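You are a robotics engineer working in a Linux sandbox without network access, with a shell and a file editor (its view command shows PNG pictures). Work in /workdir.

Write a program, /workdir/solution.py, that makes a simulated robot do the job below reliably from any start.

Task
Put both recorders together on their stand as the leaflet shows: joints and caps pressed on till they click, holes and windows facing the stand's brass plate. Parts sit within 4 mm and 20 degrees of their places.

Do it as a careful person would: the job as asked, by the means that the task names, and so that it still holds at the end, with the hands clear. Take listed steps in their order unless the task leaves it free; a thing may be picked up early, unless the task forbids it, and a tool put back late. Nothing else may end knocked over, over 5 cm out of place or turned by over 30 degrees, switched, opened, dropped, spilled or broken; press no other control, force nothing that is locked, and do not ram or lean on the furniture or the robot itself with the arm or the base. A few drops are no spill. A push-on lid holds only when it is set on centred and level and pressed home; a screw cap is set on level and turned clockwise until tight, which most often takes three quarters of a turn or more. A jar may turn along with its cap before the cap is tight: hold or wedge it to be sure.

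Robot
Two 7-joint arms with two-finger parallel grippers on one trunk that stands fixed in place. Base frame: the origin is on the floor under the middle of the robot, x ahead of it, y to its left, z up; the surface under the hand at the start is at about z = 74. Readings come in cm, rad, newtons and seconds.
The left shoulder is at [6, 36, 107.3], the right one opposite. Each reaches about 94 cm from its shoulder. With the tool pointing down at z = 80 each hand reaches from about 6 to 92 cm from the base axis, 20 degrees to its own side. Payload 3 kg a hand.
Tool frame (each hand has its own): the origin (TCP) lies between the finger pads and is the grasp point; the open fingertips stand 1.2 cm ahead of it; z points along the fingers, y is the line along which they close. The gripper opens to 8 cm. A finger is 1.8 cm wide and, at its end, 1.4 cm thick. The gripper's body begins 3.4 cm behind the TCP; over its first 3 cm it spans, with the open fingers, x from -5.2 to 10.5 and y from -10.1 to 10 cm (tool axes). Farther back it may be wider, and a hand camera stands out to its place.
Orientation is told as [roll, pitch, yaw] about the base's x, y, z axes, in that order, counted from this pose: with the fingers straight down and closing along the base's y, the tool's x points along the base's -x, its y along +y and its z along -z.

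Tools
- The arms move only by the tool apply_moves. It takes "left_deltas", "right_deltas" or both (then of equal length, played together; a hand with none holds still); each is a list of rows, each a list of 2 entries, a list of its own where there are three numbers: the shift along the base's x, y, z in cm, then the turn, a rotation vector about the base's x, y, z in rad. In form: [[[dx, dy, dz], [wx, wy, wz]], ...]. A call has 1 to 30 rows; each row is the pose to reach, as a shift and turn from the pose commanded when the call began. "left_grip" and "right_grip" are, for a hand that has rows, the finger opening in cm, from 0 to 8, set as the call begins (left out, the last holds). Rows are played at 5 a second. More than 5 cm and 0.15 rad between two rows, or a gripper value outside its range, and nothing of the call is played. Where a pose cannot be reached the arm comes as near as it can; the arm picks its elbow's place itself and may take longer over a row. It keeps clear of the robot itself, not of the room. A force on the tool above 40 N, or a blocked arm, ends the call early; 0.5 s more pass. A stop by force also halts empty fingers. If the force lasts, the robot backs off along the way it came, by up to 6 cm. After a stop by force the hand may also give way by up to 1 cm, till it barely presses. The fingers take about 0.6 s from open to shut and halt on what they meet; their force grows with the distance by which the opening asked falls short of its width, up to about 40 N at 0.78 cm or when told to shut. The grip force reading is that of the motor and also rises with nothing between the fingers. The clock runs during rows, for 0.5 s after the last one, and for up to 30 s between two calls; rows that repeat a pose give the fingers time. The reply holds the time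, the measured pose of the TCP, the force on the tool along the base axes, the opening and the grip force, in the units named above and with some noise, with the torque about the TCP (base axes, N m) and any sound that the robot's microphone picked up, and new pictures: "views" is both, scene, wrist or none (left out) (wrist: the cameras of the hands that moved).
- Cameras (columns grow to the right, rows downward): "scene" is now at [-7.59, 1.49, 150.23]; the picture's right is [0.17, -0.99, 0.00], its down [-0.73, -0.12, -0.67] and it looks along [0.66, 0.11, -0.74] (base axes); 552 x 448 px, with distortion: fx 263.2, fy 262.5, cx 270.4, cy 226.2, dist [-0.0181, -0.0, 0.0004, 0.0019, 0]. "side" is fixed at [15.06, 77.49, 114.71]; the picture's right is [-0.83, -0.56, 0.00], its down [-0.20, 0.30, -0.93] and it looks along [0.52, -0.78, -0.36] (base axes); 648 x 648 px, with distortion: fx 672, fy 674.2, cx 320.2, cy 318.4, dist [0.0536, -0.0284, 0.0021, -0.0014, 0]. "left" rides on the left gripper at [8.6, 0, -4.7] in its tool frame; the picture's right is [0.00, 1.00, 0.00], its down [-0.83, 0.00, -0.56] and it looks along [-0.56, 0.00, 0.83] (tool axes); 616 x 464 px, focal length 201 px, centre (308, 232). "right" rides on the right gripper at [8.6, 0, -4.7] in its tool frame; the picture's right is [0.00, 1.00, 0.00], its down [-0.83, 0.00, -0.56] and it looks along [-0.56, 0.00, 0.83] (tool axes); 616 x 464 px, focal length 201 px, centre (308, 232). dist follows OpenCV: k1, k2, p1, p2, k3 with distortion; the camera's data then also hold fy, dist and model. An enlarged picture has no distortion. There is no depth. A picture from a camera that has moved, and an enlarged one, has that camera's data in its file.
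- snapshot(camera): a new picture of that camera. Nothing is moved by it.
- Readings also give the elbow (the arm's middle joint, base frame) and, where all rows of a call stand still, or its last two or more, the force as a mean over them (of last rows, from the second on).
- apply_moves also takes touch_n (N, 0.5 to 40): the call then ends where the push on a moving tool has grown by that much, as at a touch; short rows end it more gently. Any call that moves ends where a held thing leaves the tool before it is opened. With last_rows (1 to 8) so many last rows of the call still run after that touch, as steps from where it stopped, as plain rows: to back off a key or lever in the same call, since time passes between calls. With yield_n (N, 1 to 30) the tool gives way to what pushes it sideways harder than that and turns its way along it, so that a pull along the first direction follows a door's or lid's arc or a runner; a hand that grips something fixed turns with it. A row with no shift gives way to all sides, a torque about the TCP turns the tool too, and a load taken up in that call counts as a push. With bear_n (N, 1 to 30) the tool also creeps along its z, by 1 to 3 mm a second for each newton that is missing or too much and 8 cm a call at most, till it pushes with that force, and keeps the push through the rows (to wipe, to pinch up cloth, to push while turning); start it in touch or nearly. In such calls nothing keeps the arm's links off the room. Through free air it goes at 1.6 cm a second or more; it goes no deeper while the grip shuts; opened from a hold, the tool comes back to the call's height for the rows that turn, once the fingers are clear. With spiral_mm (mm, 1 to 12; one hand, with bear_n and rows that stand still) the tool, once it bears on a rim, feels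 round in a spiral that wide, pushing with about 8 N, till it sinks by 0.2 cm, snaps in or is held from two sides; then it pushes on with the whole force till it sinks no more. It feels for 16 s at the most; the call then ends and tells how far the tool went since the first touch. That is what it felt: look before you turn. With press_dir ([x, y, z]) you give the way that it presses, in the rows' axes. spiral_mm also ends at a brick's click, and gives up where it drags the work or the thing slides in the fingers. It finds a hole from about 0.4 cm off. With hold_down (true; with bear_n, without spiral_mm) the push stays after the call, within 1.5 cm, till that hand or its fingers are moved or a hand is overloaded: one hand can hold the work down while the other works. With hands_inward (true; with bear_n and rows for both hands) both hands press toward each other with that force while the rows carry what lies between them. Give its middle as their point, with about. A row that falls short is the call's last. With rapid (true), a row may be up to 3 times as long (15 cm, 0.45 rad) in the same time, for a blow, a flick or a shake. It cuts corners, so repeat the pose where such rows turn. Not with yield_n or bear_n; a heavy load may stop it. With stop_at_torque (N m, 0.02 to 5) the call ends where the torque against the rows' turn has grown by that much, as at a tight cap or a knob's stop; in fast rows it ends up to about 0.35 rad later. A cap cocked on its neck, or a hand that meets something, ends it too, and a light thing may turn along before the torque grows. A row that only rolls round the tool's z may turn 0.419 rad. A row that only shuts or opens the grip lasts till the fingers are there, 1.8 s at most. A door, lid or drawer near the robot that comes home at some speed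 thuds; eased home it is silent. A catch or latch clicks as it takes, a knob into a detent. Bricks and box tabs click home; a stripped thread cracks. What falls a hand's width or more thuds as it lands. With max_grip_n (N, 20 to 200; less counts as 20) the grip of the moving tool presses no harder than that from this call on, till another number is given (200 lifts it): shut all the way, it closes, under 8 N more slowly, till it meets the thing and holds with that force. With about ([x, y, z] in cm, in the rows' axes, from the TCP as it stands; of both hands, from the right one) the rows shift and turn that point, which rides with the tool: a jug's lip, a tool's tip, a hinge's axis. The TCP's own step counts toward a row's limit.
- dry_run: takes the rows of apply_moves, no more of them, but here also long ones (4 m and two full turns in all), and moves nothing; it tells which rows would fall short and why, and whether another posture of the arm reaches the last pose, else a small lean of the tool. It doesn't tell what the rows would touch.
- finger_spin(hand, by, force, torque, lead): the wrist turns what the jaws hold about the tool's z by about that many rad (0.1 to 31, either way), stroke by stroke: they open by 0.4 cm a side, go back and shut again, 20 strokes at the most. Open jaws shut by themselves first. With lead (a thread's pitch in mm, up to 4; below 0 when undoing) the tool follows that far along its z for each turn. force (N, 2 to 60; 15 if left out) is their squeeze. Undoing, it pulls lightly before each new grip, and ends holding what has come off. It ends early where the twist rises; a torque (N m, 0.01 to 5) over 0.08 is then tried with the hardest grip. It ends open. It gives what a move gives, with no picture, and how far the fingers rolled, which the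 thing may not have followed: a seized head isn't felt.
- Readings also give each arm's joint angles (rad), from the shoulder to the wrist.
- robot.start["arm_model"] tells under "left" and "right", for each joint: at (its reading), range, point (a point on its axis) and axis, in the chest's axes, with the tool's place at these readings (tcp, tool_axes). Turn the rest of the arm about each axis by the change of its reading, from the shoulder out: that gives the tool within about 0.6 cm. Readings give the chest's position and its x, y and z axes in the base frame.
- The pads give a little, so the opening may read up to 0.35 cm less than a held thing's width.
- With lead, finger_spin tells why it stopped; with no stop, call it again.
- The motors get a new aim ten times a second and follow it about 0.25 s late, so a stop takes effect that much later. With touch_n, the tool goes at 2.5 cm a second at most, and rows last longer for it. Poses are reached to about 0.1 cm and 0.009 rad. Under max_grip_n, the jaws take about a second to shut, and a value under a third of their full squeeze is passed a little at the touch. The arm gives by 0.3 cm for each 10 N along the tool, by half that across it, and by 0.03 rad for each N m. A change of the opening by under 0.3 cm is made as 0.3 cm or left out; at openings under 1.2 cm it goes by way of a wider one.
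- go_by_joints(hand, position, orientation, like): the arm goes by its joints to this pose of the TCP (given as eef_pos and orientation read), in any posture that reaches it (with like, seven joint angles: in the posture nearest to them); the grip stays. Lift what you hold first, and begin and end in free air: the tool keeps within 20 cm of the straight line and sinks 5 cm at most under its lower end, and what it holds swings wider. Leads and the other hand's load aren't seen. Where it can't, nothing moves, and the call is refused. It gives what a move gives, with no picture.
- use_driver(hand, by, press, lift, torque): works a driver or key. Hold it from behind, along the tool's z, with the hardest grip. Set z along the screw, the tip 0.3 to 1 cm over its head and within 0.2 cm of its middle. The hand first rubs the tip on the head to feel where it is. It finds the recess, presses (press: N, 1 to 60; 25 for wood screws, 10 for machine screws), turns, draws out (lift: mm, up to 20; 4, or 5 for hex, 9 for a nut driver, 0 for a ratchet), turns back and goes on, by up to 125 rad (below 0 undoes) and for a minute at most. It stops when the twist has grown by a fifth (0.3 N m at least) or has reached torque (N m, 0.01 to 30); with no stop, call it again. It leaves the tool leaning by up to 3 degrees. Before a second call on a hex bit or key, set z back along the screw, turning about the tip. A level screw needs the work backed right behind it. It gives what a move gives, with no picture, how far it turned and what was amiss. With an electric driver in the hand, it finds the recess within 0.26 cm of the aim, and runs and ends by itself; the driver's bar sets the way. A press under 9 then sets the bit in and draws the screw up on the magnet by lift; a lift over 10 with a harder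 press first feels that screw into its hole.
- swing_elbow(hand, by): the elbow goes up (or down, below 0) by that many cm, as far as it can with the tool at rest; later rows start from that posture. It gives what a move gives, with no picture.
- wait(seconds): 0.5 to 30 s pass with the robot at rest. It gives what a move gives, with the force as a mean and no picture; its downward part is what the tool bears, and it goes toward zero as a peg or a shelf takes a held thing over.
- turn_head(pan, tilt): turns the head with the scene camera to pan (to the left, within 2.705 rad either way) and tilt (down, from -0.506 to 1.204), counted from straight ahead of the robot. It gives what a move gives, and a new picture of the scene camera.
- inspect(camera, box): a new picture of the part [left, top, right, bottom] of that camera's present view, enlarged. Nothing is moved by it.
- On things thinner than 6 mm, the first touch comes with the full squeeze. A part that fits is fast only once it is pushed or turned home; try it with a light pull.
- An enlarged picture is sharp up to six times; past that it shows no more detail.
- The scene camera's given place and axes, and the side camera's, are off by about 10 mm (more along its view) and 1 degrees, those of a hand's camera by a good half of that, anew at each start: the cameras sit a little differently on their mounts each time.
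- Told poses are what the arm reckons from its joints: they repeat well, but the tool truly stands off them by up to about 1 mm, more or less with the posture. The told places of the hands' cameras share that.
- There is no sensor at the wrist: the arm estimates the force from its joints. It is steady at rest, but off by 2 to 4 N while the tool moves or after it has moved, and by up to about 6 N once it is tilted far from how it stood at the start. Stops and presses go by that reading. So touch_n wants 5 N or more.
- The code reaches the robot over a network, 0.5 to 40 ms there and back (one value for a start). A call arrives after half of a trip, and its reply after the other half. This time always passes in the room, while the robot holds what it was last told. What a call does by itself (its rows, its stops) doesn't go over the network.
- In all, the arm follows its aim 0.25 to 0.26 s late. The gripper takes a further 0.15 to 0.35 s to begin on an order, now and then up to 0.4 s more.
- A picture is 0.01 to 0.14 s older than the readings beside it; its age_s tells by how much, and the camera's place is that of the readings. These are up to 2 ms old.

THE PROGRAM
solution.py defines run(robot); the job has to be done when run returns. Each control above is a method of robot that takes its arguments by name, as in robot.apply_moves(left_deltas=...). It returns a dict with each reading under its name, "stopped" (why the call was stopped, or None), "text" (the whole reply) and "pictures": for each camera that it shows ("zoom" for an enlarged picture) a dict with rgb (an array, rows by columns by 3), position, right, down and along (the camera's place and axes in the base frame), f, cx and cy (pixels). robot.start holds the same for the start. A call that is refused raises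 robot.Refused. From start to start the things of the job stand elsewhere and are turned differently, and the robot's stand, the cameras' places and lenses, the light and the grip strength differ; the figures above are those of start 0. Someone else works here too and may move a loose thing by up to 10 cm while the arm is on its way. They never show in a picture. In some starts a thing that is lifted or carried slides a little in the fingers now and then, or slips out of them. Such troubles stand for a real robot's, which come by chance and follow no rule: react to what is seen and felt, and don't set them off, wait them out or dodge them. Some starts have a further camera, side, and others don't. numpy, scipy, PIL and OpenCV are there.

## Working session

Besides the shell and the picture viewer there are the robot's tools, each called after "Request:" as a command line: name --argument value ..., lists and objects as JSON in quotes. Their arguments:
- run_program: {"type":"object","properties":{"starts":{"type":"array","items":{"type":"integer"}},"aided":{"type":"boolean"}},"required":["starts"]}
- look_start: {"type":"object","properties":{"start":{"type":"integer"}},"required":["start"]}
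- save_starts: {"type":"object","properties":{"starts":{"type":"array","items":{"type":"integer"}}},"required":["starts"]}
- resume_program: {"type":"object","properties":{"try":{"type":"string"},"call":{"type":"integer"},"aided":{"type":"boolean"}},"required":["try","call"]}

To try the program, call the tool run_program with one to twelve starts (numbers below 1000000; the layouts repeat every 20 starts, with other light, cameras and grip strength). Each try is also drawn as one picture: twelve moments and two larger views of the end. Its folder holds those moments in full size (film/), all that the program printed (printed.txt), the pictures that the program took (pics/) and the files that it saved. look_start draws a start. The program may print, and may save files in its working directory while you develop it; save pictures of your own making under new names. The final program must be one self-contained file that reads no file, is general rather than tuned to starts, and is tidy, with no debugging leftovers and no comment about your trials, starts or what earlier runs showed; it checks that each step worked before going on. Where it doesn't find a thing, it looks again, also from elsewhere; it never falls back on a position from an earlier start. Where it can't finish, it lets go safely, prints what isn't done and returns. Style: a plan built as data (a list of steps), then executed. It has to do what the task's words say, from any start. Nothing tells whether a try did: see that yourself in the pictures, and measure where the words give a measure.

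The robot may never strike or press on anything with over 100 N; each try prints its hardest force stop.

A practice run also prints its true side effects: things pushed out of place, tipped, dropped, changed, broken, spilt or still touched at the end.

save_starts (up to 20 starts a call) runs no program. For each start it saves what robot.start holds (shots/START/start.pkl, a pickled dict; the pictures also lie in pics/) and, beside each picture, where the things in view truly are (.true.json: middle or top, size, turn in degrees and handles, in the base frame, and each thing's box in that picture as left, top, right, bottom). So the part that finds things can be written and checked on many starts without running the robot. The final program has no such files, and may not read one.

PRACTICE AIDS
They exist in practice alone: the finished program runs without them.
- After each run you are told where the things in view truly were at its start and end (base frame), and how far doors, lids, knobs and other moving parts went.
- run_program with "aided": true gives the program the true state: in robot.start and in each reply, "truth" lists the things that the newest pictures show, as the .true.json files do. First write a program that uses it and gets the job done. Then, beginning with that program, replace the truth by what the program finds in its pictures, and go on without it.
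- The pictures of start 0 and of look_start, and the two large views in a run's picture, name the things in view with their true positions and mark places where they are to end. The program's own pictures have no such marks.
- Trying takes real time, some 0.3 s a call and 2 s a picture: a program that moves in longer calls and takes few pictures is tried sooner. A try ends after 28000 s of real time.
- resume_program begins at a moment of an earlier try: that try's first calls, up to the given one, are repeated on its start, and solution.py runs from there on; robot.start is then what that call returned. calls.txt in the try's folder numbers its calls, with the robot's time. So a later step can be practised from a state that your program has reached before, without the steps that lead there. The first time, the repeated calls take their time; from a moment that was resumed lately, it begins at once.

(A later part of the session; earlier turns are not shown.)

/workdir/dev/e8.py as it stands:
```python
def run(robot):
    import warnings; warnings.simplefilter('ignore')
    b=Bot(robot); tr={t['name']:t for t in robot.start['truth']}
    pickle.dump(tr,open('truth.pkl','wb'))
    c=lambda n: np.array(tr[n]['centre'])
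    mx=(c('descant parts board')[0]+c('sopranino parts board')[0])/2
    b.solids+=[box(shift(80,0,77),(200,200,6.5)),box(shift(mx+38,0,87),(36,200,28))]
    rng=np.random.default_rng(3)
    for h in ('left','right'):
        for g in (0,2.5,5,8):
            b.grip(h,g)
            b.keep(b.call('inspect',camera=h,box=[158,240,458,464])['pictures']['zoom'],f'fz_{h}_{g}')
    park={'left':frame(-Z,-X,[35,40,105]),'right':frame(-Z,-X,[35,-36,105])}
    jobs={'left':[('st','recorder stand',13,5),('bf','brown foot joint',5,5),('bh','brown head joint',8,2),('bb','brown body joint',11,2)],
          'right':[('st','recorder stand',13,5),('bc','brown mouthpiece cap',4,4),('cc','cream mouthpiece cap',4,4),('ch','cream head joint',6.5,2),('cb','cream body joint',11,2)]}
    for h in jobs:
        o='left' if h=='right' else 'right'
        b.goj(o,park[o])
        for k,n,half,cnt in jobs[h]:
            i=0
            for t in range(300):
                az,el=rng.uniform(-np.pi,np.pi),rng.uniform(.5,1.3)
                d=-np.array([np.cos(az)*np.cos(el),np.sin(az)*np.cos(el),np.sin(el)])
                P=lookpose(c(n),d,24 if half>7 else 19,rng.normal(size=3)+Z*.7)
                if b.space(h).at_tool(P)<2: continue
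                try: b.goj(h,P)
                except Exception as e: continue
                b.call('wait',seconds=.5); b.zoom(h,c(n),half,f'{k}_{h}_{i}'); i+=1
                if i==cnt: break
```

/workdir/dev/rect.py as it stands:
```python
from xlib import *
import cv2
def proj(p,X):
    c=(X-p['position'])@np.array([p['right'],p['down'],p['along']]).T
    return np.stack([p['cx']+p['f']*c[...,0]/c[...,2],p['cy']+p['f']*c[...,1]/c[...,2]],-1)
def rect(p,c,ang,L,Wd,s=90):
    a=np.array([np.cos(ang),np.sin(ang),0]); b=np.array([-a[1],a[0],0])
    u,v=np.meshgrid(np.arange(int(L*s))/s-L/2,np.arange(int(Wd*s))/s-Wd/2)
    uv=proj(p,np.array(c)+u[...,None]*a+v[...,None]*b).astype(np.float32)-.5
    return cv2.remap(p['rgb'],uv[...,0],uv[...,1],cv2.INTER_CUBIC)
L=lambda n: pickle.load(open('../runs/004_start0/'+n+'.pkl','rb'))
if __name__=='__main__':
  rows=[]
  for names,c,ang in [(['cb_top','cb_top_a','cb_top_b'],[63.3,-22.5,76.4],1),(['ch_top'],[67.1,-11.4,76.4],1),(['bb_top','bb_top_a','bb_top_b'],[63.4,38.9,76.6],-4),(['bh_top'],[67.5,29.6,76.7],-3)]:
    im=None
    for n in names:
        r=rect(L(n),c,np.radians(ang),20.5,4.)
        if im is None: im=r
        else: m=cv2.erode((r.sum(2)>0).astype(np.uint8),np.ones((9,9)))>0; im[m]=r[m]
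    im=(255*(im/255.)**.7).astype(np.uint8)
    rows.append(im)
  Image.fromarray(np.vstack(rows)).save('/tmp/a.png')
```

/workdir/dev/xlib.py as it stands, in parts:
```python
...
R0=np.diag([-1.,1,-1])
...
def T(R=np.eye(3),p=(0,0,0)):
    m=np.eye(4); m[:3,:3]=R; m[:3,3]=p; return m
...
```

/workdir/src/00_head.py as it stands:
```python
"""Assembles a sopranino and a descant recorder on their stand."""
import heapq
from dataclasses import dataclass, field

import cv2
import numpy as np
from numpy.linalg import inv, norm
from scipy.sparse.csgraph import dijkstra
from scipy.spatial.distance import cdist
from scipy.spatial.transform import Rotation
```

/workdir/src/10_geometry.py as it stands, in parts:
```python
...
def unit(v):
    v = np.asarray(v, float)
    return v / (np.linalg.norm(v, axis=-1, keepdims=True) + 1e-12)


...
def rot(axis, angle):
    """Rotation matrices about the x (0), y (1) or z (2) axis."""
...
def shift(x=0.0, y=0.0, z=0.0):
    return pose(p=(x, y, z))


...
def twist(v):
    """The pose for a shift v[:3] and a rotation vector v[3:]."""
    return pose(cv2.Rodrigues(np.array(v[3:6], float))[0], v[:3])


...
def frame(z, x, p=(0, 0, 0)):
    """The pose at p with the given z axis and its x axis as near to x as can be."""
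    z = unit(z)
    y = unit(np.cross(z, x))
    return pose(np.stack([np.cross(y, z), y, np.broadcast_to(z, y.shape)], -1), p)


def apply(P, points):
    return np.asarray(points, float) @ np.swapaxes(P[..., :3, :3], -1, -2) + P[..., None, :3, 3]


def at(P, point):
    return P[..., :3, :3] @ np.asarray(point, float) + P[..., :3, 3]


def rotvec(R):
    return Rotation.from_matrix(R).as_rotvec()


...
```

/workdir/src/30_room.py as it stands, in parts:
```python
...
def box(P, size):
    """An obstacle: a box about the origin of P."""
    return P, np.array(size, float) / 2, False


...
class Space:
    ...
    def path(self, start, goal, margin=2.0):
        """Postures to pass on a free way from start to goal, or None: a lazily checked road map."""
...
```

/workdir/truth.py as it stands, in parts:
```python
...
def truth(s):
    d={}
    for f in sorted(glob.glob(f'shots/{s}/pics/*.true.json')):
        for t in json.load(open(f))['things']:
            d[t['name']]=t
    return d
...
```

View /tmp/a.png

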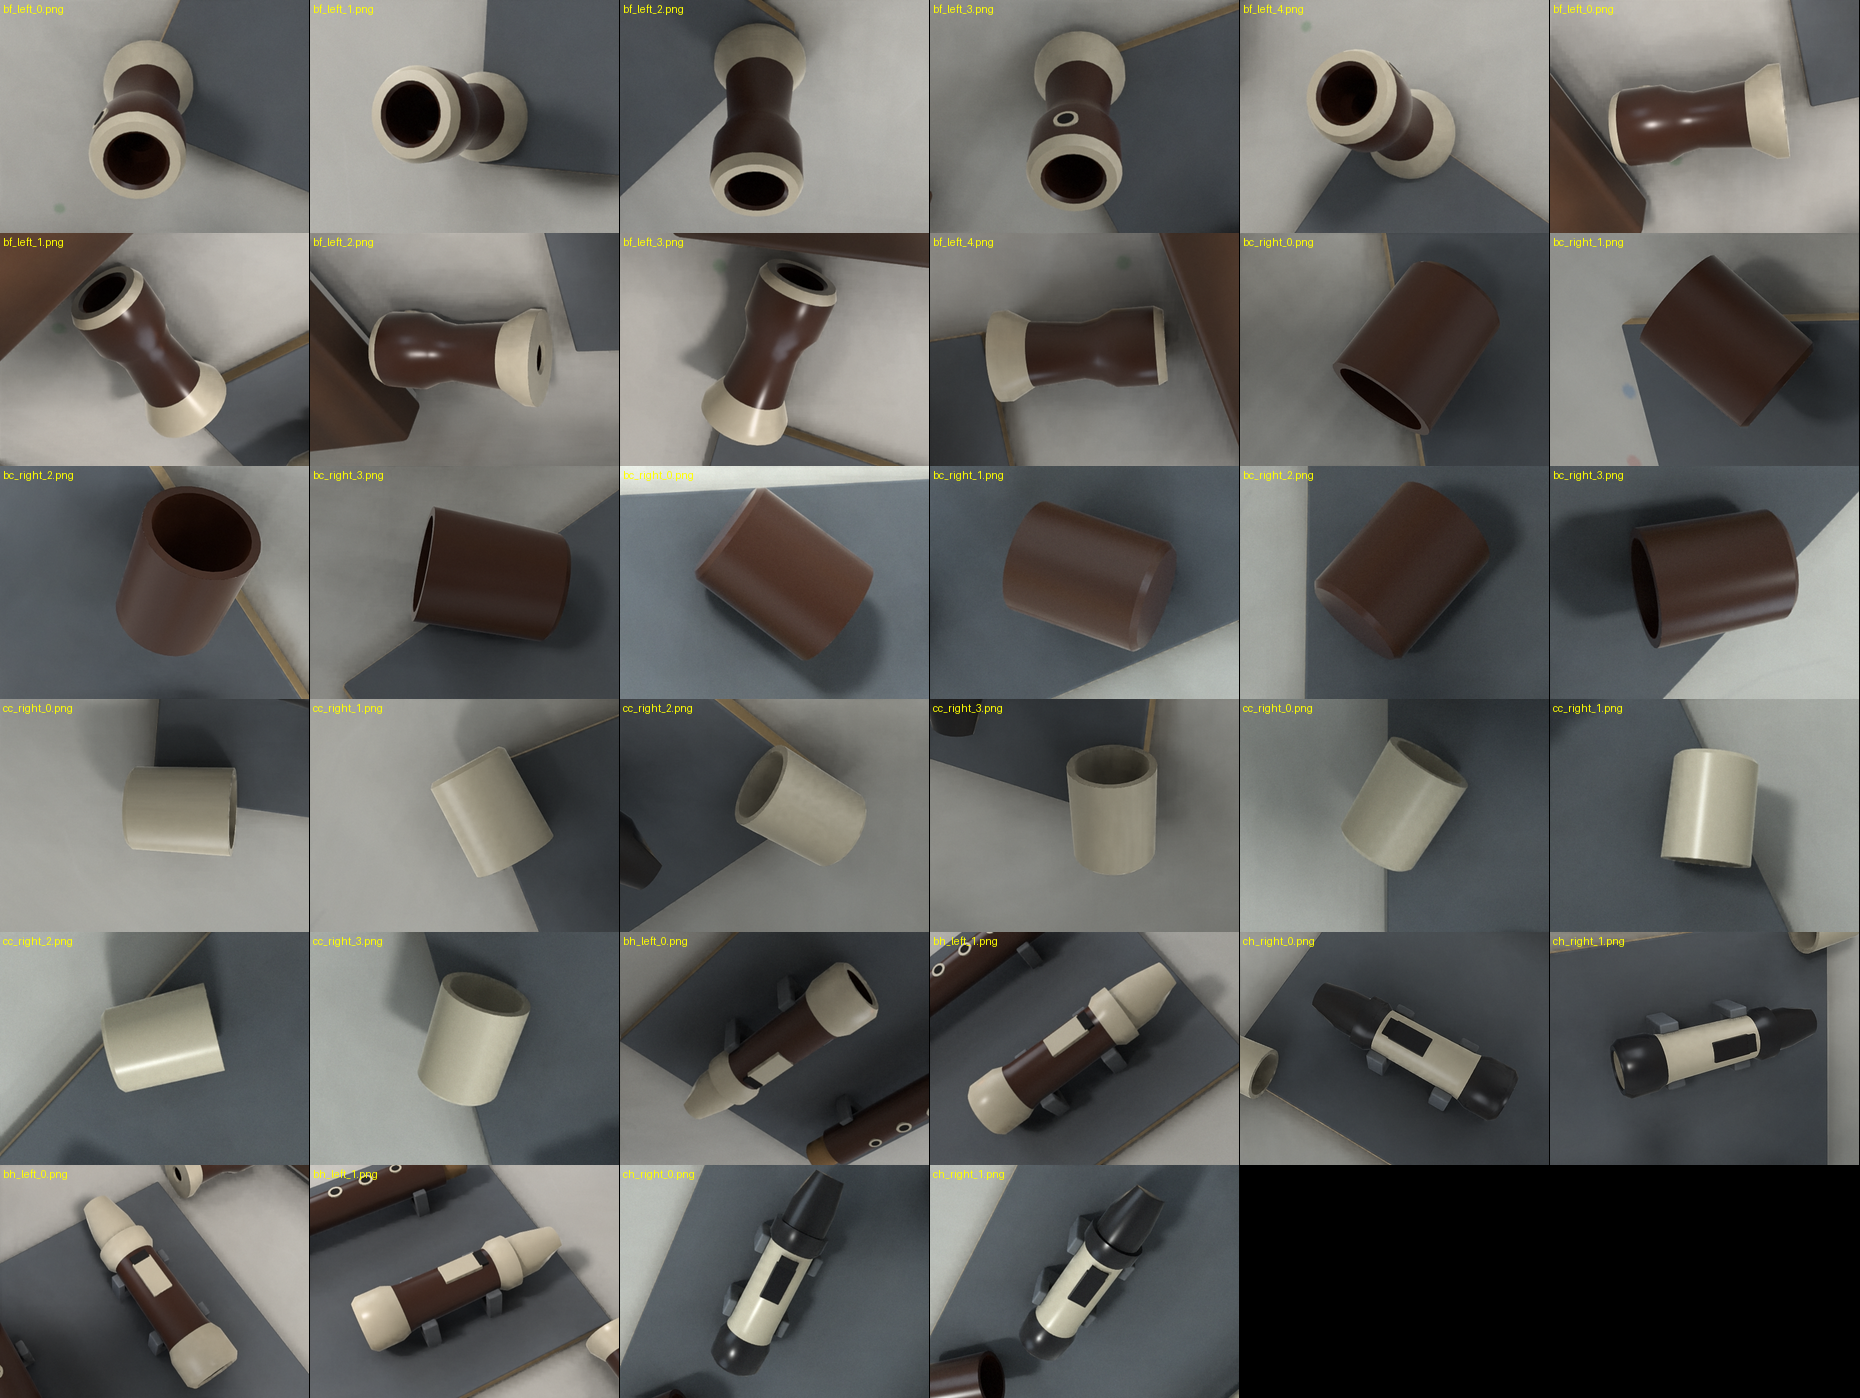

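```bash
cd /workdir/dev; cat > /tmp/m.py <<'E'
import sys; sys.path.insert(0,'/workdir/dev')
from rect import *
import glob
M=[]
for f in glob.glob('/workdir/runs/012_start*/*_*_*.pkl'):
    p=pickle.load(open(f,'rb')); h='left' if 'left' in f else 'right'; r=p['read']
    Tl=T(Rot.from_euler('xyz',r[h+'_orientation']).as_matrix()@R0,r[h+'_eef_pos'])
    C=T(np.c_[p['right'],p['down'],p['along']],p['position']); m=np.linalg.inv(Tl)@C; M.append(np.r_[m[:3,3],m[:3,2],m[:3,0]])
M=np.array(M); np.set_printoptions(precision=4); print(M.mean(0),M.std(0))
rows=[]
p=pickle.load(open('/workdir/runs/012_start3/bf_left_0.pkl','rb')); a=rect(p,[66.2,16.9,75.45],np.radians(-15-90),8,4.5,100)
p=pickle.load(open('/workdir/runs/012_start3/bf_left_4.pkl','rb')); b=rect(p,[66.2,16.9,75.45],np.radians(-15-90),8,4.5,100)
p=pickle.load(open('/workdir/runs/012_start0/bc_right_1.pkl','rb')); c=rect(p,[56.6,-7.2,76],np.radians(46+90),8,4.5,100)
p=pickle.load(open('/workdir/runs/012_start3/cc_right_1.pkl','rb')); d=rect(p,[70,-20.8,75.7],np.radians(159+90),8,4.5,100)
Image.fromarray(np.vstack([np.hstack([a,b]),np.hstack([c,d])])).save('/tmp/a.png')
def back(p,uv,x):
    Ct=T(np.array([[0,-.8266,-.5628],[1,0,0],[0,-.5628,.8266]]),[8.6,0,-4.75]); d=Ct[:3,:3]@[(uv[0]-p['cx'])/p['f'],(uv[1]-p['cy'])/p['f'],1]; return Ct[:3,3]+d*(x-8.6)/d[0]
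p=pickle.load(open('/workdir/runs/011_start0/fz_right_5.pkl','rb'))
for n,uv,x in [('top out',(799,122),.875),('top in',(845,123),.875),('rear out',(778,190),.875),('rear in',(835,189),.875),('low out',(799,237),-.875),('low in',(838,236),-.875),
   ('top out',(1113,121),.875),('top in',(1068,122),.875),('rear out',(1141,189),.875),('rear in',(1083,189),.875),('low out',(1112,235),-.875),('low in',(1073,235),-.875),('body',(900,396),2.)]:
    print(n,back(p,(uv[0]-616,uv[1]),x))
E
python3 /tmp/m.py
```

```text
[ 8.5926 -0.0028 -4.786  -0.5623 -0.0001  0.8269  0.0001  1.      0.0002] [0.0585 0.0602 0.0387 0.0008 0.0008 0.0005 0.0006 0.     0.001 ]
top out [ 0.875  -2.8113  1.2249]
top in [ 0.875  -1.7725  1.198 ]
rear out [ 0.875  -2.8219 -0.355 ]
rear in [ 0.875  -1.7237 -0.335 ]
low out [-0.875  -2.7008 -0.4085]
low in [-0.875  -1.8616 -0.3881]
top out [0.875 4.261 1.252]
top in [0.875  3.2387 1.2249]
rear out [ 0.875   4.2028 -0.335 ]
rear in [ 0.875   3.0795 -0.335 ]
low out [-0.875   4.0773 -0.3676]
low in [-0.875   3.2315 -0.3676]
body [ 2.     -0.2779 -3.4594]
```

View /tmp/a.png

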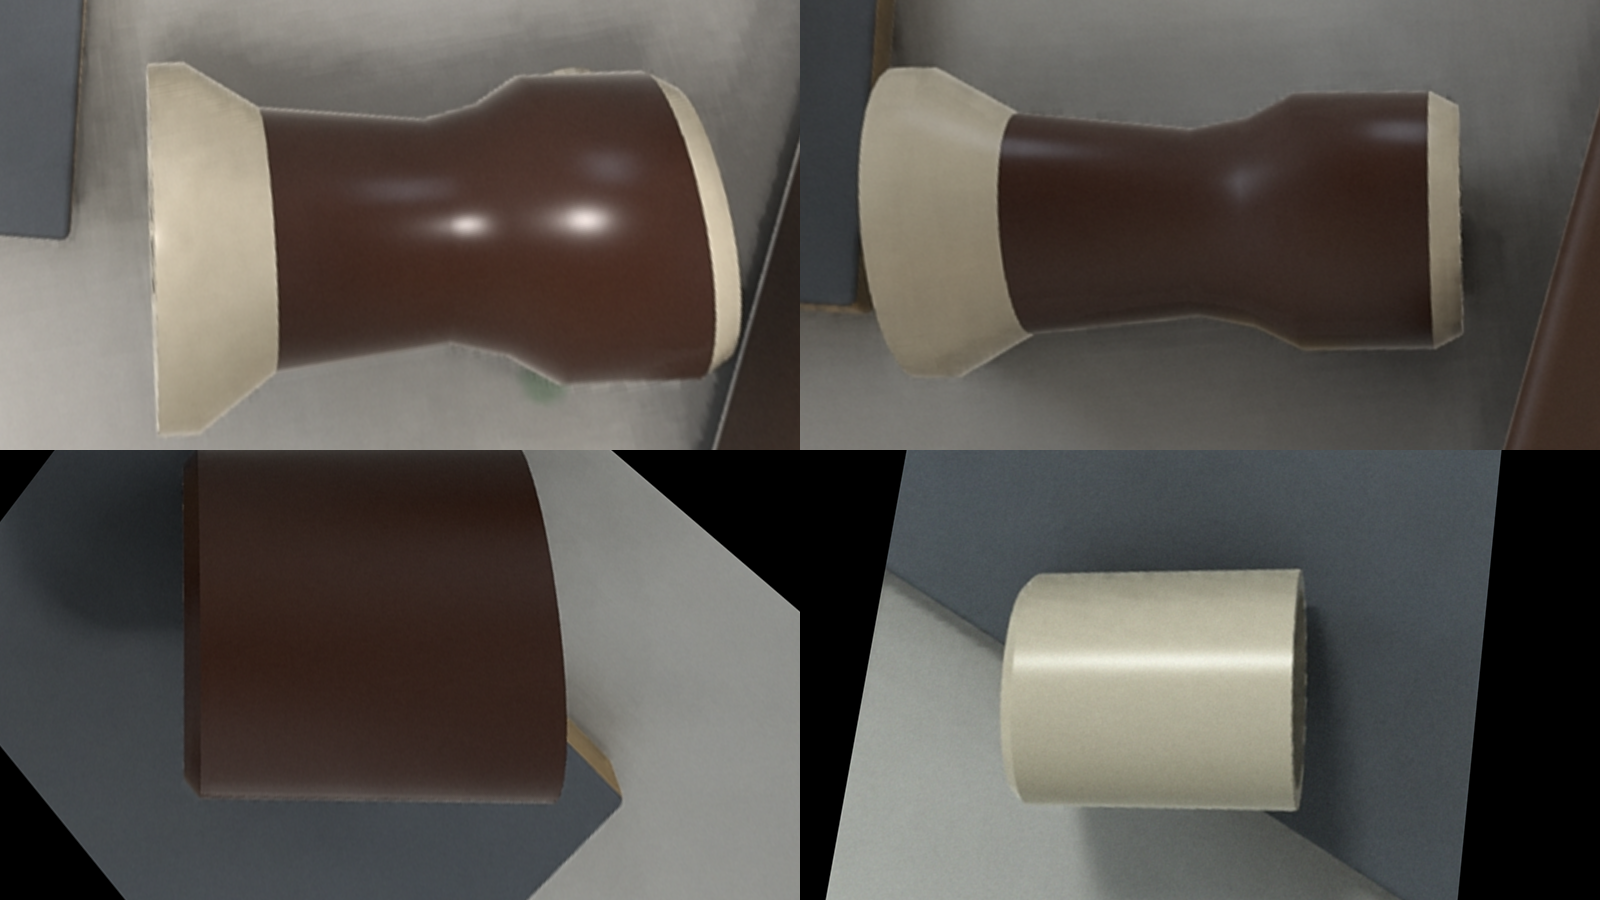

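```bash
cd /workdir/src; cat > 20_shapes.py <<'E'
# ---------------------------------------------------------------- shapes of the things

BROWN, CREAM, BLACK, CORK, BRASS, SLATE, WOOD, PALE, HOLLOW = range(9)


class Shape:
    """A thing's looks in its own frame: cones, creases between two faces, and surface samples."""

    def __init__(self):
        self.lathes, self.cones = [], []
        self.creases = np.zeros((0, 20))   # point, tangent, both normals, way into the first face, both colours, weight
        self.samples = np.zeros((0, 7))    # point, normal, colour
        self.marks = np.zeros((0, 7))      # the samples that tell how the thing is turned about its axis

    @staticmethod
    def _rows(*columns):
        n = max(len(c) for c in columns if np.ndim(c) == 2)
        return np.hstack([np.broadcast_to(np.atleast_1d(c), (n, np.shape(np.atleast_1d(c))[-1])) for c in columns])

    def crease(self, points, tangent, normal_a, normal_b, into_a, colour_a, colour_b, weight=1.0, mark=False):
        rows = self._rows(points, tangent, normal_a, normal_b, into_a, colour_a, colour_b, weight, mark, 0)
        self.creases = np.vstack([self.creases, rows])

    def line(self, a, b, normal_a, normal_b, into_a, colour_a, colour_b, count, **more):
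        points = np.linspace(a, b, 2 * count + 1)[1::2]
        self.crease(points, unit(np.subtract(b, a)), normal_a, normal_b, into_a, colour_a, colour_b, **more)

    def sample(self, points, normal, colour, mark=False):
        rows = self._rows(points, normal, colour)
        if mark:
            self.marks = np.vstack([self.marks, rows])
        else:
            self.samples = np.vstack([self.samples, rows])

    def lathe(self, profile, origin=(0, 0, 0)):
        """A turned solid; profile rows are (z, radius, colour of the band up to the next row)."""
        profile, origin = np.array(profile, float), np.array(origin, float)
        self.lathes.append((profile, origin))
        way = unit(np.diff(profile[:, :2], axis=0))

        def ring(count, offset=0.0):
            angle = (np.arange(count) + offset) * 2 * np.pi / count
            return np.c_[np.cos(angle), np.sin(angle), np.zeros(count)]

        for i, (dz, dr) in enumerate(way):
            (z0, r0, colour), (z1, r1, _) = profile[i], profile[i + 1]
            length = np.hypot(z1 - z0, r1 - r0)
            if dz > 0.3:
                for t in (np.arange(count := int(length / 0.3) + 1) + 0.5) / count:
                    self.cones.append((*origin, z0 + t * (z1 - z0), r0 + t * (r1 - r0), dz, dr, colour))
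            for k, t in enumerate((np.arange(count := round(length / 0.7)) + 0.5) / max(count, 1)):
                out = ring(12 if dz > 0.3 else 5, k / 2)
                self.sample(origin + out * (r0 + t * (r1 - r0)) + Z * (z0 + t * (z1 - z0)), out * dz - Z * dr, colour)
            if i and r0 > 0:
                out, (ez, er), before = ring(24, 0.5), way[i - 1], profile[i - 1, 2]
                if before != colour or ez * dr - er * dz < -0.1:
                    self.crease(origin + out * r0 + Z * z0, np.cross(Z, out), out * dz - Z * dr, out * ez - Z * er,
                                out * dr + Z * dz, colour, before)

    def hole(self, z, height, rings):
        """A finger hole on the +x side: rings are (radius, colour inside, colour outside)."""
        out = np.c_[np.zeros(8), np.cos(angle := np.arange(8) * np.pi / 4), np.sin(angle)]
        centre = np.array([height, 0, z])
        for radius, inside, outside in rings:
            self.crease(centre + radius * out, np.cross(X, out), X, X, -out, inside, outside, mark=True)
        self.sample(centre + 0.4 * rings[0][0] * out[::2], X, rings[0][1], mark=True)
        self.sample(centre + (rings[0][0] + 0.07) * out, X, rings[0][2], mark=True)

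    def patch(self, centre, u, v, inside, outside, mark=False):
        """A flat rectangle with the half sides u and v; it faces along u x v."""
        centre, u, v = (np.array(w, float) for w in (centre, u, v))
        normal = unit(np.cross(u, v))
        for a, b in ((u, v), (-u, v), (v, u), (-v, u)):
            self.line(centre + a - b, centre + a + b, normal, normal, -unit(a), inside, outside,
                      int(norm(b) / 0.2) + 1, mark=mark)
        self.sample([centre + a * u + b * v for a in (-0.7, 0, 0.7) for b in np.linspace(-0.8, 0.8, 5)],
                    normal, inside, mark)

    def slab(self, size, top, colour, weight=1.0):
        """A flat block with its top at the given height."""
        half = np.array(size) / 2
        for a, b in ((X * half, Y * half), (-X * half, Y * half), (Y * half, X * half), (-Y * half, X * half)):
            ends = a - 0.9 * b + top * Z, a + 0.9 * b + top * Z
            self.line(*ends, Z, unit(a), -unit(a), colour, colour if size[2] > 1 else CORK, 16, weight=weight)
            self.sample(np.linspace(*ends, 9) - 0.1 * a, Z, colour)
            self.sample(np.linspace(*ends, 9), unit(a), colour)

    def hidden(self, points, eye):
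        """Which of the points the turned solids hide from the eye."""
        steps = np.array([0.08, 0.16, 0.3, 0.5, 0.75, 1.0, 1.4, 1.9, 2.5, 3.3, 4.5, 6, 8])
        way = points[:, None] + steps[:, None] * unit(eye - points)[:, None]
        blocked = np.zeros(len(points), bool)
        for profile, origin in self.lathes:
            local = way - origin
            z = profile[:, 0] + np.arange(len(profile)) * 1e-6
            radius = np.interp(local[..., 2], z, profile[:, 1], left=0, right=0)
            blocked |= (np.hypot(local[..., 0], local[..., 1]) < radius - 0.025).any(1)
        return blocked

    def edges(self, eye, marks=True):
        """The edges as the eye sees them: points, tangents, ways to the known side, its colour, weights."""
        c = self.creases
        to_eye = unit(eye - c[:, :3])
        face_a, face_b = (c[:, 6:9] * to_eye).sum(1), (c[:, 9:12] * to_eye).sum(1)
        facing = np.maximum(face_a, face_b)
        convex = (c[:, 12:15] * c[:, 9:12]).sum(1) < -0.05
        outline = convex & (face_a * face_b < 0) & (facing > 0.06)
        border = (np.minimum(face_a, face_b) > np.where(c[:, 18] > 0, 0.4, 0.12)) & (c[:, 15] != c[:, 16])
        use_b = ((face_a < 0) | (c[:, 15] == HOLLOW))[:, None]
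        into_b = np.cross(c[:, 9:12], np.cross(c[:, 12:15], c[:, 6:9])) * -1
        rows = [np.c_[c[:, :6], np.where(use_b, into_b, c[:, 12:15]), np.where(use_b, c[:, 16:17], c[:, 15:16]),
                      c[:, 17] * (outline | border) * (marks | (c[:, 18] == 0))]]
        if self.cones:
            k = np.array(self.cones)
            e, (z, r, dz, dr, colour) = eye - k[:, :3], k[:, 3:].T
            cosine = (dz * r + dr * (e[:, 2] - z)) / (dz * np.hypot(e[:, 0], e[:, 1]) + 1e-9)
            for side in (1, -1):
                angle = np.arctan2(e[:, 1], e[:, 0]) + side * np.arccos(np.clip(cosine, -1, 1))
                out = np.c_[np.cos(angle), np.sin(angle), np.zeros(len(k))]
                rows.append(np.c_[k[:, :3] + out * r[:, None] + Z * z[:, None], out * dr[:, None] + Z * dz[:, None],
                                  Z * dr[:, None] - out * dz[:, None], colour, abs(cosine) < 0.9])
        rows = np.vstack(rows)
        rows[:, 10] *= ~self.hidden(rows[:, :3], eye)
        return rows
E
cat > 40_vision.py <<'E'
# ---------------------------------------------------------------- pictures and edge fitting

def signature(rgb):
    """Log brightness and two log colour ratios."""
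    g = np.log(np.asarray(rgb, np.float32) + 8)
    return np.stack([g.mean(-1), g[..., 0] - g[..., 1], g[..., 2] - g[..., 1]], -1)


class View:
    """A picture without distortion, with its camera's told pose."""

    def __init__(self, camera, picture):
        self.camera, self.rgb = camera, np.asarray(picture["rgb"], np.float32)
        self.told = frame(picture["along"], picture["right"], picture["position"])
        self.f, self.centre = picture["f"], np.array([picture["cx"], picture["cy"]]) - 0.5
        self.error = np.eye(4)      # what is known of the camera's true pose against the told one
        self.doubt = np.zeros(6)    # how far off that may still be
        self.screens = []           # obstacles that may hide things, each with the name of its owner

    @property
    def pose(self):
        return self.told @ self.error

    def pixels(self, local):
        return self.f * local[..., :2] / np.maximum(local[..., 2:], 1e-3) + self.centre

    def project(self, points):
        return self.pixels(apply(inv(self.pose), points))

    def inside(self, uv, border=2):
        return ((uv > border) & (uv < np.array(self.rgb.shape[1::-1]) - 1 - border)).all(-1)

    def colours(self, uv):
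        flat = uv.reshape(len(uv), -1, 2).astype(np.float32)
        return cv2.remap(self.rgb, flat, None, cv2.INTER_LINEAR, borderMode=cv2.BORDER_REPLICATE).reshape(*uv.shape[:-1], 3)

    def screened(self, points, owner=None):
        """Which of the points lie behind an obstacle."""
        screens = [solid for name, solid in self.screens if name != owner]
        if not screens or not len(points):
            return np.zeros(len(points), bool)
        back, half = inv(np.array([s[0] for s in screens])), np.array([s[1] for s in screens])[:, None]
        eye, local = at(back, self.pose[:3, 3])[:, None], apply(back, points)
        ray = local - eye + 1e-9
        near, far = (-half * np.sign(ray) - eye) / ray, (half * np.sign(ray) - eye) / ray
        enter = near.max(-1)
        return ((enter < far.min(-1)) & (enter > 0) & ((1 - enter) * norm(ray, axis=-1) > 0.05)).any(0)


@dataclass
class Body:
    """A thing to be fitted: its pose, and how far off that may be (along and about its own axes)."""
    shape: Shape
    pose: np.ndarray
    doubt: tuple
    name: str = ""
    pivot: float = 0.0      # height on its axis about which the doubt is told
    marks: bool = True      # whether its turn about its axis is known
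    support: float = 0.0    # result: the share of its edges that the pictures bear out
    seen: int = 0           # result: how many edge points were in sight


class Lines:
    """Short lines across a body's edges in a view, with the evidence for an edge along each."""
    STEPS = np.arange(-24, 25)

    def __init__(self, view, body, reach):
        self.view, self.body = view, body
        to_camera = inv(view.pose) @ body.pose
        eye = inv(to_camera)[:3, 3]
        rows = body.shape.edges(eye, body.marks)
        self.index = np.flatnonzero(rows[:, 10])
        local = apply(to_camera, rows[self.index, :3])
        self.index = self.index[view.inside(view.pixels(local), 5) & (local[:, 2] > 1)]
        self.index = self.index[~view.screened(apply(body.pose, rows[self.index, :3]), body.name)]
        rows = rows[self.index]
        self.points, self.weight = rows[:, :3], rows[:, 10]
        if not len(rows):
            return
        local = apply(to_camera, self.points)
        self.start = view.pixels(local)
        along, inward = (view.pixels(apply(to_camera, self.points + 0.01 * rows[:, k:k + 3])) - self.start for k in (3, 6))
        along = unit(along)
        self.normal = along[:, ::-1] * [1, -1]
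        self.normal *= -np.sign((self.normal * inward).sum(1, keepdims=True) + 1e-12)
        scale = view.f / local[:, 2]
        self.step = np.maximum(0.5, reach * scale / 20)
        self.size = self.step / scale
        sideways = np.linspace(-1, 1, 5) * np.clip(0.09 * scale, 1, 6)[:, None]
        uv = (self.start[:, None, None] + (self.step[:, None] * self.STEPS)[..., None, None] * self.normal[:, None, None]
              + sideways[:, None, :, None] * along[:, None, None])
        rgb = view.colours(uv).mean(2)
        slope = gaussian_filter1d(rgb, 1.5, axis=1, order=1, mode="nearest") * 3.8
        grey = slope.mean(-1)
        self.strength = (np.hypot(grey, 2.5 * norm(slope - grey[..., None], axis=-1))
                         / (rgb.mean(-1).mean(1, keepdims=True) + 40))
        within = signature(rgb[:, np.maximum(np.arange(len(self.STEPS)) - 4, 0)])
        expected = self.palette(to_camera, eye)[rows[:, 9].astype(int)][:, None]
        mismatch = np.nan_to_num((((within - expected) / [0.5, 0.09, 0.09]) ** 2).sum(-1), nan=1.0)
        s = self.strength
        peak = np.pad((s[:, 1:-1] >= s[:, :-2]) & (s[:, 1:-1] > s[:, 2:]), ((0, 0), (1, 1)))
        self.evidence = peak * s ** 2 / (s ** 2 + 0.07 ** 2) * (0.25 + 0.75 * np.exp(-mismatch / 2))
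        below, above = np.roll(s, 1, 1), np.roll(s, -1, 1)
        self.place = self.STEPS + peak * np.clip((above - below) / (2 * (2 * s - above - below) + 1e-9), -0.5, 0.5)

    def palette(self, to_camera, eye):
        """The body's colours as this picture shows them."""
        samples = self.body.shape.samples
        uv = self.view.pixels(apply(to_camera, samples[:, :3]))
        good = self.view.inside(uv) & ((unit(eye - samples[:, :3]) * samples[:, 3:6]).sum(1) > 0.4)
        good[good] = ~self.view.screened(apply(self.body.pose, samples[good, :3]), self.body.name)
        palette = np.full((HOLLOW + 1, 3), np.nan)
        for colour in np.unique(samples[good, 6]).astype(int):
            palette[colour] = np.median(signature(self.view.colours(uv[good & (samples[:, 6] == colour)])), 0)
        return palette

    def linearised(self):
        """Where the edges now lie along the lines (in steps), and how that changes with body and camera."""
        view = self.view
        to_camera = inv(view.pose) @ self.body.pose
        local = apply(to_camera, self.points)
        place = ((view.pixels(local) - self.start) * self.normal).sum(1) / self.step
        g = np.c_[self.normal, -(self.normal * local[:, :2]).sum(1) / local[:, 2]] * (view.f / local[:, 2] / self.step)[:, None]
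        own = g @ to_camera[:3, :3]
        return place, np.c_[own, np.cross(self.points - self.body.pivot * Z, own)], -np.c_[g, np.cross(local, g)]

    def matched(self, place, width):
        """For each line, the offset to the edge that most likely belongs to it, and the trust in it."""
        offset = self.place - place[:, None]
        likely = self.evidence * np.exp(-0.5 * (offset / width[:, None]) ** 2)
        best = likely.argmax(1)[:, None]
        return np.take_along_axis(offset, best, 1)[:, 0], np.take_along_axis(likely, best, 1)[:, 0]

    def agreement(self, places, width):
        """The summed evidence for each of many sets of edge places."""
        table = gaussian_filter1d(self.evidence, width, axis=1, mode="constant") * width * 2.5
        column = np.clip(np.rint(places).astype(int) - self.STEPS[0], 0, len(self.STEPS) - 1)
        return np.minimum(table, 1)[np.arange(len(table)), column] @ self.weight


def fit(pairs, reaches=(0.6, 0.25, 0.1)):
    """Moves the bodies, and the cameras within their doubt, till the edges agree in all (view, body) pairs.

    Views that share one error array are taken by the same camera. Returns the covariance by id of body."""
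    bodies = {id(body): body for _, body in pairs}
    cameras = {id(view.error): view for view, _ in pairs}
    blocks = {key: slice(6 * k, 6 * k + 6) for k, key in enumerate([*bodies, *cameras])}
    doubt = np.concatenate([item.doubt for item in (*bodies.values(), *cameras.values())]) + 1e-6
    total = np.zeros(len(doubt))

    def system(lines):
        place, by_body, by_camera = lines.linearised()
        J = np.zeros((len(place), len(doubt)))
        J[:, blocks[id(lines.body)]], J[:, blocks[id(lines.view.error)]] = by_body, by_camera
        return place, J

    def advance(step):
        total[:] += step
        for key, body in bodies.items():
            body.pose = body.pose @ shift(z=body.pivot) @ twist(step[blocks[key]]) @ shift(z=-body.pivot)
        for key, view in cameras.items():
            view.error[:] = view.error @ twist(step[blocks[key]])

    H = np.diag(doubt ** -2.0)
    for stage, reach in enumerate(reaches):
        found = [lines for lines in (Lines(view, body, reach) for view, body in pairs) if len(lines.points)]
        if stage == 0 and reach > 0.3:
            rng, step = np.random.default_rng(0), np.zeros(len(doubt))
            linear = [(lines, system(lines)[1]) for lines in found]
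            for spread, width in ((1.0, 3.0), (0.5, 2.0), (0.25, 1.5), (0.12, 1.2)):
                for block in blocks.values():
                    touched = [(lines, J) for lines, J in linear if J[:, block].any()]
                    if touched and doubt[block].max() > 1e-3:
                        trials = np.tile(step, (500, 1))
                        trials[1:, block] += rng.normal(0, spread, (499, 6)) * doubt[block] * rng.random((499, 1)) ** 0.5
                        score = sum(lines.agreement(trials @ J.T, width) for lines, J in touched)
                        step = trials[np.argmax(score - 0.5 * ((trials / doubt) ** 2).sum(1))]
            advance(step)
        for width in (5, 3.5, 2.5, 2):
            H, b = np.diag(doubt ** -2.0), -total / doubt ** 2
            for lines in found:
                place, J = system(lines)
                offset, trust = lines.matched(place, np.maximum(width, 0.025 / lines.size))
                noise = np.hypot(0.02 / lines.size, np.maximum(0.4 / lines.step, 0.5))
                w = trust * lines.weight / noise ** 2 / max(1, len(place) / 60)
                H, b = H + J.T @ (J * w[:, None]), b + J.T @ (w * offset)
            advance(np.linalg.solve(H, b))
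    for body in bodies.values():
        trust = [lines.matched(lines.linearised()[0], np.maximum(2.5, 0.035 / lines.size))[1]
                 for lines in found if lines.body is body]
        body.seen = sum(map(len, trust))
        body.support = float(np.mean(np.concatenate(trust) > 0.2)) if body.seen else 0.0
    covariance = inv(H)
    return {key: covariance[blocks[key], blocks[key]] for key in bodies}
E
sed -i 's/^from scipy.sparse.csgraph/from scipy.ndimage import gaussian_filter1d\nfrom scipy.sparse.csgraph/' 00_head.py
cd ../dev; cat > lib.py <<'E'
import glob,pickle,sys,time,warnings
warnings.simplefilter('ignore')
for _f in sorted(glob.glob('/workdir/src/[0-9]*.py')): exec(compile(open(_f).read(),_f,'exec'))
from PIL import Image
np.set_printoptions(precision=3,suppress=True,linewidth=170)
def overlay(view,bodies,scale=1,reach=.1,gamma=.75):
    im=(255*(np.clip(view.rgb,0,255)/255.)**gamma).astype(np.uint8); im=cv2.resize(im,None,fx=scale,fy=scale,interpolation=cv2.INTER_CUBIC)
    for b in bodies:
        l=Lines(view,b,reach)
        if not len(l.points): continue
        off,tr=l.matched(np.zeros(len(l.points)),np.maximum(2.5,.035/l.size))
        for p,n,t in zip(l.start,l.normal,tr):
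            a=((p+.5)*scale-.5); tt=n[::-1]*[1,-1]*2
            cv2.line(im,tuple(np.rint((a-tt)*16).astype(int)),tuple(np.rint((a+tt)*16).astype(int)),(0,255,0) if t>.2 else (255,0,0),1,cv2.LINE_AA,4)
    return im
def sheet(ims,out='/tmp/a.png',cols=3,w=616):
    h=int(w*464/616); W=Image.new('RGB',(cols*w,((len(ims)+cols-1)//cols)*h))
    for i,im in enumerate(ims):
        im=Image.fromarray(im); im.thumbnail((w,h),Image.LANCZOS); W.paste(im,((i%cols)*w,(i//cols)*h))
    W.save(out)
E
cat > geo.py <<'E'
from lib import *
MOUNT=frame([-.5623,0,.8269],Y,[8.59,0,-4.79])
def closed(rows,low=None,high=None):
    """rows (z,r,col); low/high = (hole radius, colour)"""
    return rows
PAR={
'cb':dict(rb=.4,r0=1.23,z1=.3,z2=1.0,r2=.89,z3=2.6,r3=.78,z4=3.2,r4=.97,z5=4.0,z6=4.4,r6=.79,z7=15.7,r7=.94,rt=.73,h0=3.6,h1=5.8,dh=1.54,hr0=.25,hr=.3,hx=.03),
'ch':dict(rb=.8,r0=.98,z1=.2,r1=1.16,z2=1.25,z3=1.65,r3=1.02,z4=1.95,r4=.98,z5=5.75,r5=.93,z6=6.05,r6=1.1,z7=6.7,z8=6.8,r8=.9,z9=7.6,r9=.87,r10=.58,w0=3.7,w1=5.55,ww=.4,wx=1.),
'bb':dict(r0=.8,z1=1.2,r1=1.0,z2=16.4,r2=1.18,r3=.97,h0=3.4,h1=5.35,h2=7.35,h3=9.55,h4=11.6,h5=13.6,a0=.2,a1=.26,a2=.22,a3=.28,a4=.3,a5=.25,ring=.14,hx=.03),
'bh':dict(rb=1.05,r0=1.3,z1=.3,r1=1.55,z2=1.75,z3=2.25,r3=1.35,z4=2.7,r4=1.28,z5=7.65,r5=1.2,z6=8.05,r6=1.48,z7=8.9,z8=9.05,r8=1.22,z9=10.1,r9=1.18,r10=.8,w0=4.9,w1=6.95,ww=.55,wx=1.35),
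'bf':dict(rb=.5,r0=1.53,z1=.45,z2=1.3,r2=1.1,z3=3.0,r3=.93,z4=3.6,r4=1.05,z5=4.1,r5=1.3,z6=5.5,r7=1.13,r8=.93,h=4.7,a=.2,ring=.13,hx=1.36),
'cc':dict(rb=.95,r0=1.15,z1=2.55,r1=1.12,r2=.98),
'bc':dict(rb=1.27,r0=1.5,z1=3.35,r1=1.47,r2=1.32),
'st':dict(top=2.6,hx=10,hy=4.5,px=5,py=.8,ra=.33,rb=.43,za=5.8,zb=5.8,ly=-3.2,lx=3.05,lw=.7),
'fg':dict(y0=1.0,y1=1.03,zr=-.4,zt=1.2,y2=.9,zl=-.4,bx=2.,bz=-3.46,xl=-.875),
}
def build(k,p,gap=0):
    s=Shape(); globals().update(p); B,C,K,H=BROWN,CREAM,BLACK,HOLLOW
    if k=='cb':
        s.lathe([(0,0,H),(0,rb,K),(0,r0,K),(z1,r0,K),(z2,r2,C),(z3,r3,C),(z4,r4,C),(z5,r4,C),(z6,r6,C),(z7,r7,C),(z7,rt,CORK),(16.9,rt,CORK),(16.9,0,CORK)])
        s.hole(h0,r4+hx,[(hr0,K,C)])
        for i in range(6): z=h1+i*dh; s.hole(z,r6+(r7-r6)*(z-z6)/(z7-z6)+hx,[(hr,K,C)])
    if k in('ch','bh'):
        a,b,L=(K,C,8.9) if k=='ch' else (C,B,11.7)
        s.lathe([(0,0,H),(0,rb,a),(0,r0,a),(z1,r1,a),(z2,r1,a),(z3,r3,b),(z4,r4,b),(z5,r5,a),(z6,r6,a),(z7,r6,a),(z8,r8,a),(z9,r9,a),(L,r10,a),(L,0,a)])
        s.patch((wx,0,(w0+w1)/2),Y*ww,Z*(w1-w0)/2,a,b,True)
    if k=='bb':
        s.lathe([(0,0,CORK),(0,r0,CORK),(z1,r0,B),(z1,r1,B),(z2,r2,B),(z2,r3,CORK),(18,r3,CORK),(18,0,CORK)])
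        for i in range(6): z=p['h%d'%i]; a=p['a%d'%i]; s.hole(z,r1+(r2-r1)*(z-z1)/(z2-z1)+hx,[(a,K,C),(a+ring,C,B)])
    if k=='bf':
        s.lathe([(0,0,H),(0,rb,C),(0,r0,C),(z1,r0,C),(z2,r2,B),(z3,r3,B),(z4,r4,B),(z5,r5,B),(z6,r5,C),(5.8,r7,C),(5.8,r8,H),(5.8,0,H)])
        s.hole(p['h'],hx,[(p['a'],K,C),(p['a']+ring,C,B)])
    if k in('cc','bc'):
        a,L=(C,2.7) if k=='cc' else (B,3.5)
        s.lathe([(0,0,H),(0,rb,a),(0,r0,a),(z1,r1,a),(L,r2,a),(L,0,a)])
    if k=='st':
        s.slab((2*hx,2*hy,2.3),top,WOOD,.3)
        s.patch((0,ly,top),X*lx,Y*lw,BRASS,WOOD)
        for x,r,z in((px,ra,za),(-px,rb,zb)): s.lathe([(top,0,CORK),(top,r,CORK),(z-.1,r,CORK),(z,r-.1,CORK),(z,0,CORK)],(x,py,0))
    if k=='fg':
        for m in(1,-1):
            P=lambda x,y,z:np.array([x,m*(y+gap/2),z])
            s.line(P(.875,y0,zr+.1),P(.875,y1,zt-.3),X,X,-m*Y,K,PALE,8)
            s.line(P(.7,y2,zl),P(-.7,y2,zl),-Z,-Z,-m*Y,K,PALE,6)
            s.line(P(.875,.2,zt),P(.875,.85,zt),X,Z,-Z,K,K,5)
            s.line(P(xl,.2,zl),P(xl,.75,zl),-Z,-X,X,K,K,5)
            s.sample([P(.875,y,z) for y in(.4,.7) for z in(0,.4,.8)],X,K)
        s.line((bx,-3.5,bz),(bx,3.5,bz),X,Z,-Z,PALE,PALE,24)
    return s
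LEN=dict(cb=16.9,ch=8.9,bb=18,bh=11.7,bf=5.8,cc=2.7,bc=3.5,st=0)
NAMES=dict(cb='cream body joint',ch='cream head joint',bb='brown body joint',bh='brown head joint',bf='brown foot joint',cc='cream mouthpiece cap',bc='brown mouthpiece cap',st='recorder stand')
E
cat > ba.py <<'E'
from geo import *
import os
def load(run):
    tr=pickle.load(open(run+'/truth.pkl','rb')); err={h:np.eye(4) for h in('left','right')}; pairs=[]; bodies={}
    for f in sorted(glob.glob(run+'/*_*_*.pkl')):
        k,h,i=os.path.basename(f)[:-4].split('_'); p=pickle.load(open(f,'rb')); v=View(h,p); v.error=err[h]; v.doubt=np.array([.5,.5,.5,.01,.01,.01]); v.k=k
        if k=='fz':
            g=p['read'][h+'_finger_gap']; b=Body(build('fg',PAR['fg'],g),v.told@inv(MOUNT),np.zeros(6)); b.k='fg'; b.gap=g; pairs.append((v,b)); continue
        tool=v.told@inv(MOUNT)
        v.screens=[('hand',box(tool@shift(0,m*5,-1.2),(2.2,2.4,5))) for m in(1,-1)]+[('hand',box(tool@shift(0,0,-7),(6.4,21,7)))]
        if k not in bodies:
            t=tr[NAMES[k]]; c=np.array(t['centre']); a=np.radians(t['yaw'])
            if k=='st': P=pose(rot(2,a),[c[0],c[1],74]); d=[.1,.1,.01,.001,.001,.02]
            else:
                R=rot(2,a)@rot(0,np.radians(t['tilt'])*(-1 if k in('cb','ch','bb','bh') else 1))@rot(2,-np.pi/2); P=pose(R,c)@shift(z=-LEN[k]/2); d=[.1,.1,.1,.03,.03,.1]
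            bodies[k]=Body(build(k,PAR[k]),P,np.array(d),k,LEN[k]/2); bodies[k].k=k; bodies[k].gap=0
        pairs.append((v,bodies[k]))
    return pairs,bodies,err
if __name__=='__main__':
    ims=[]
    for run in('../runs/012_start0','../runs/012_start3'):
        pairs,bodies,err=load(run)
        for h in err:
            fp=[(v,b) for v,b in pairs if v.k=='fz' and v.camera==h]; fit(fp,(1.2,.5,.2,.1)); print(h,err[h][:3,3],rotvec(err[h][:3,:3]),[b.support for _,b in fp])
        seen=set()
        for v,b in pairs:
            if b.k not in seen or b.k=='bf' and v.k=='bf' and len(seen)<0: seen.add(b.k); ims.append(overlay(v,[b]))
    sheet(ims,cols=5,w=380)
E
python3 ba.py
```

```text
left [ 0.271 -0.093  0.298] [0.013 0.009 0.004] [0.6, 0.9857142857142858, 1.0, 1.0]
right [-0.797  0.185  0.124] [0.013 0.006 0.002] [0.5797101449275363, 1.0, 1.0, 1.0]
left [ 0.09  -0.42  -1.276] [-0.013  0.004  0.009] [0.625, 0.9722222222222222, 1.0, 0.9861111111111112]
right [-0.158  0.141  0.514] [0.013 0.003 0.   ] [0.5942028985507246, 1.0, 1.0, 1.0]
```

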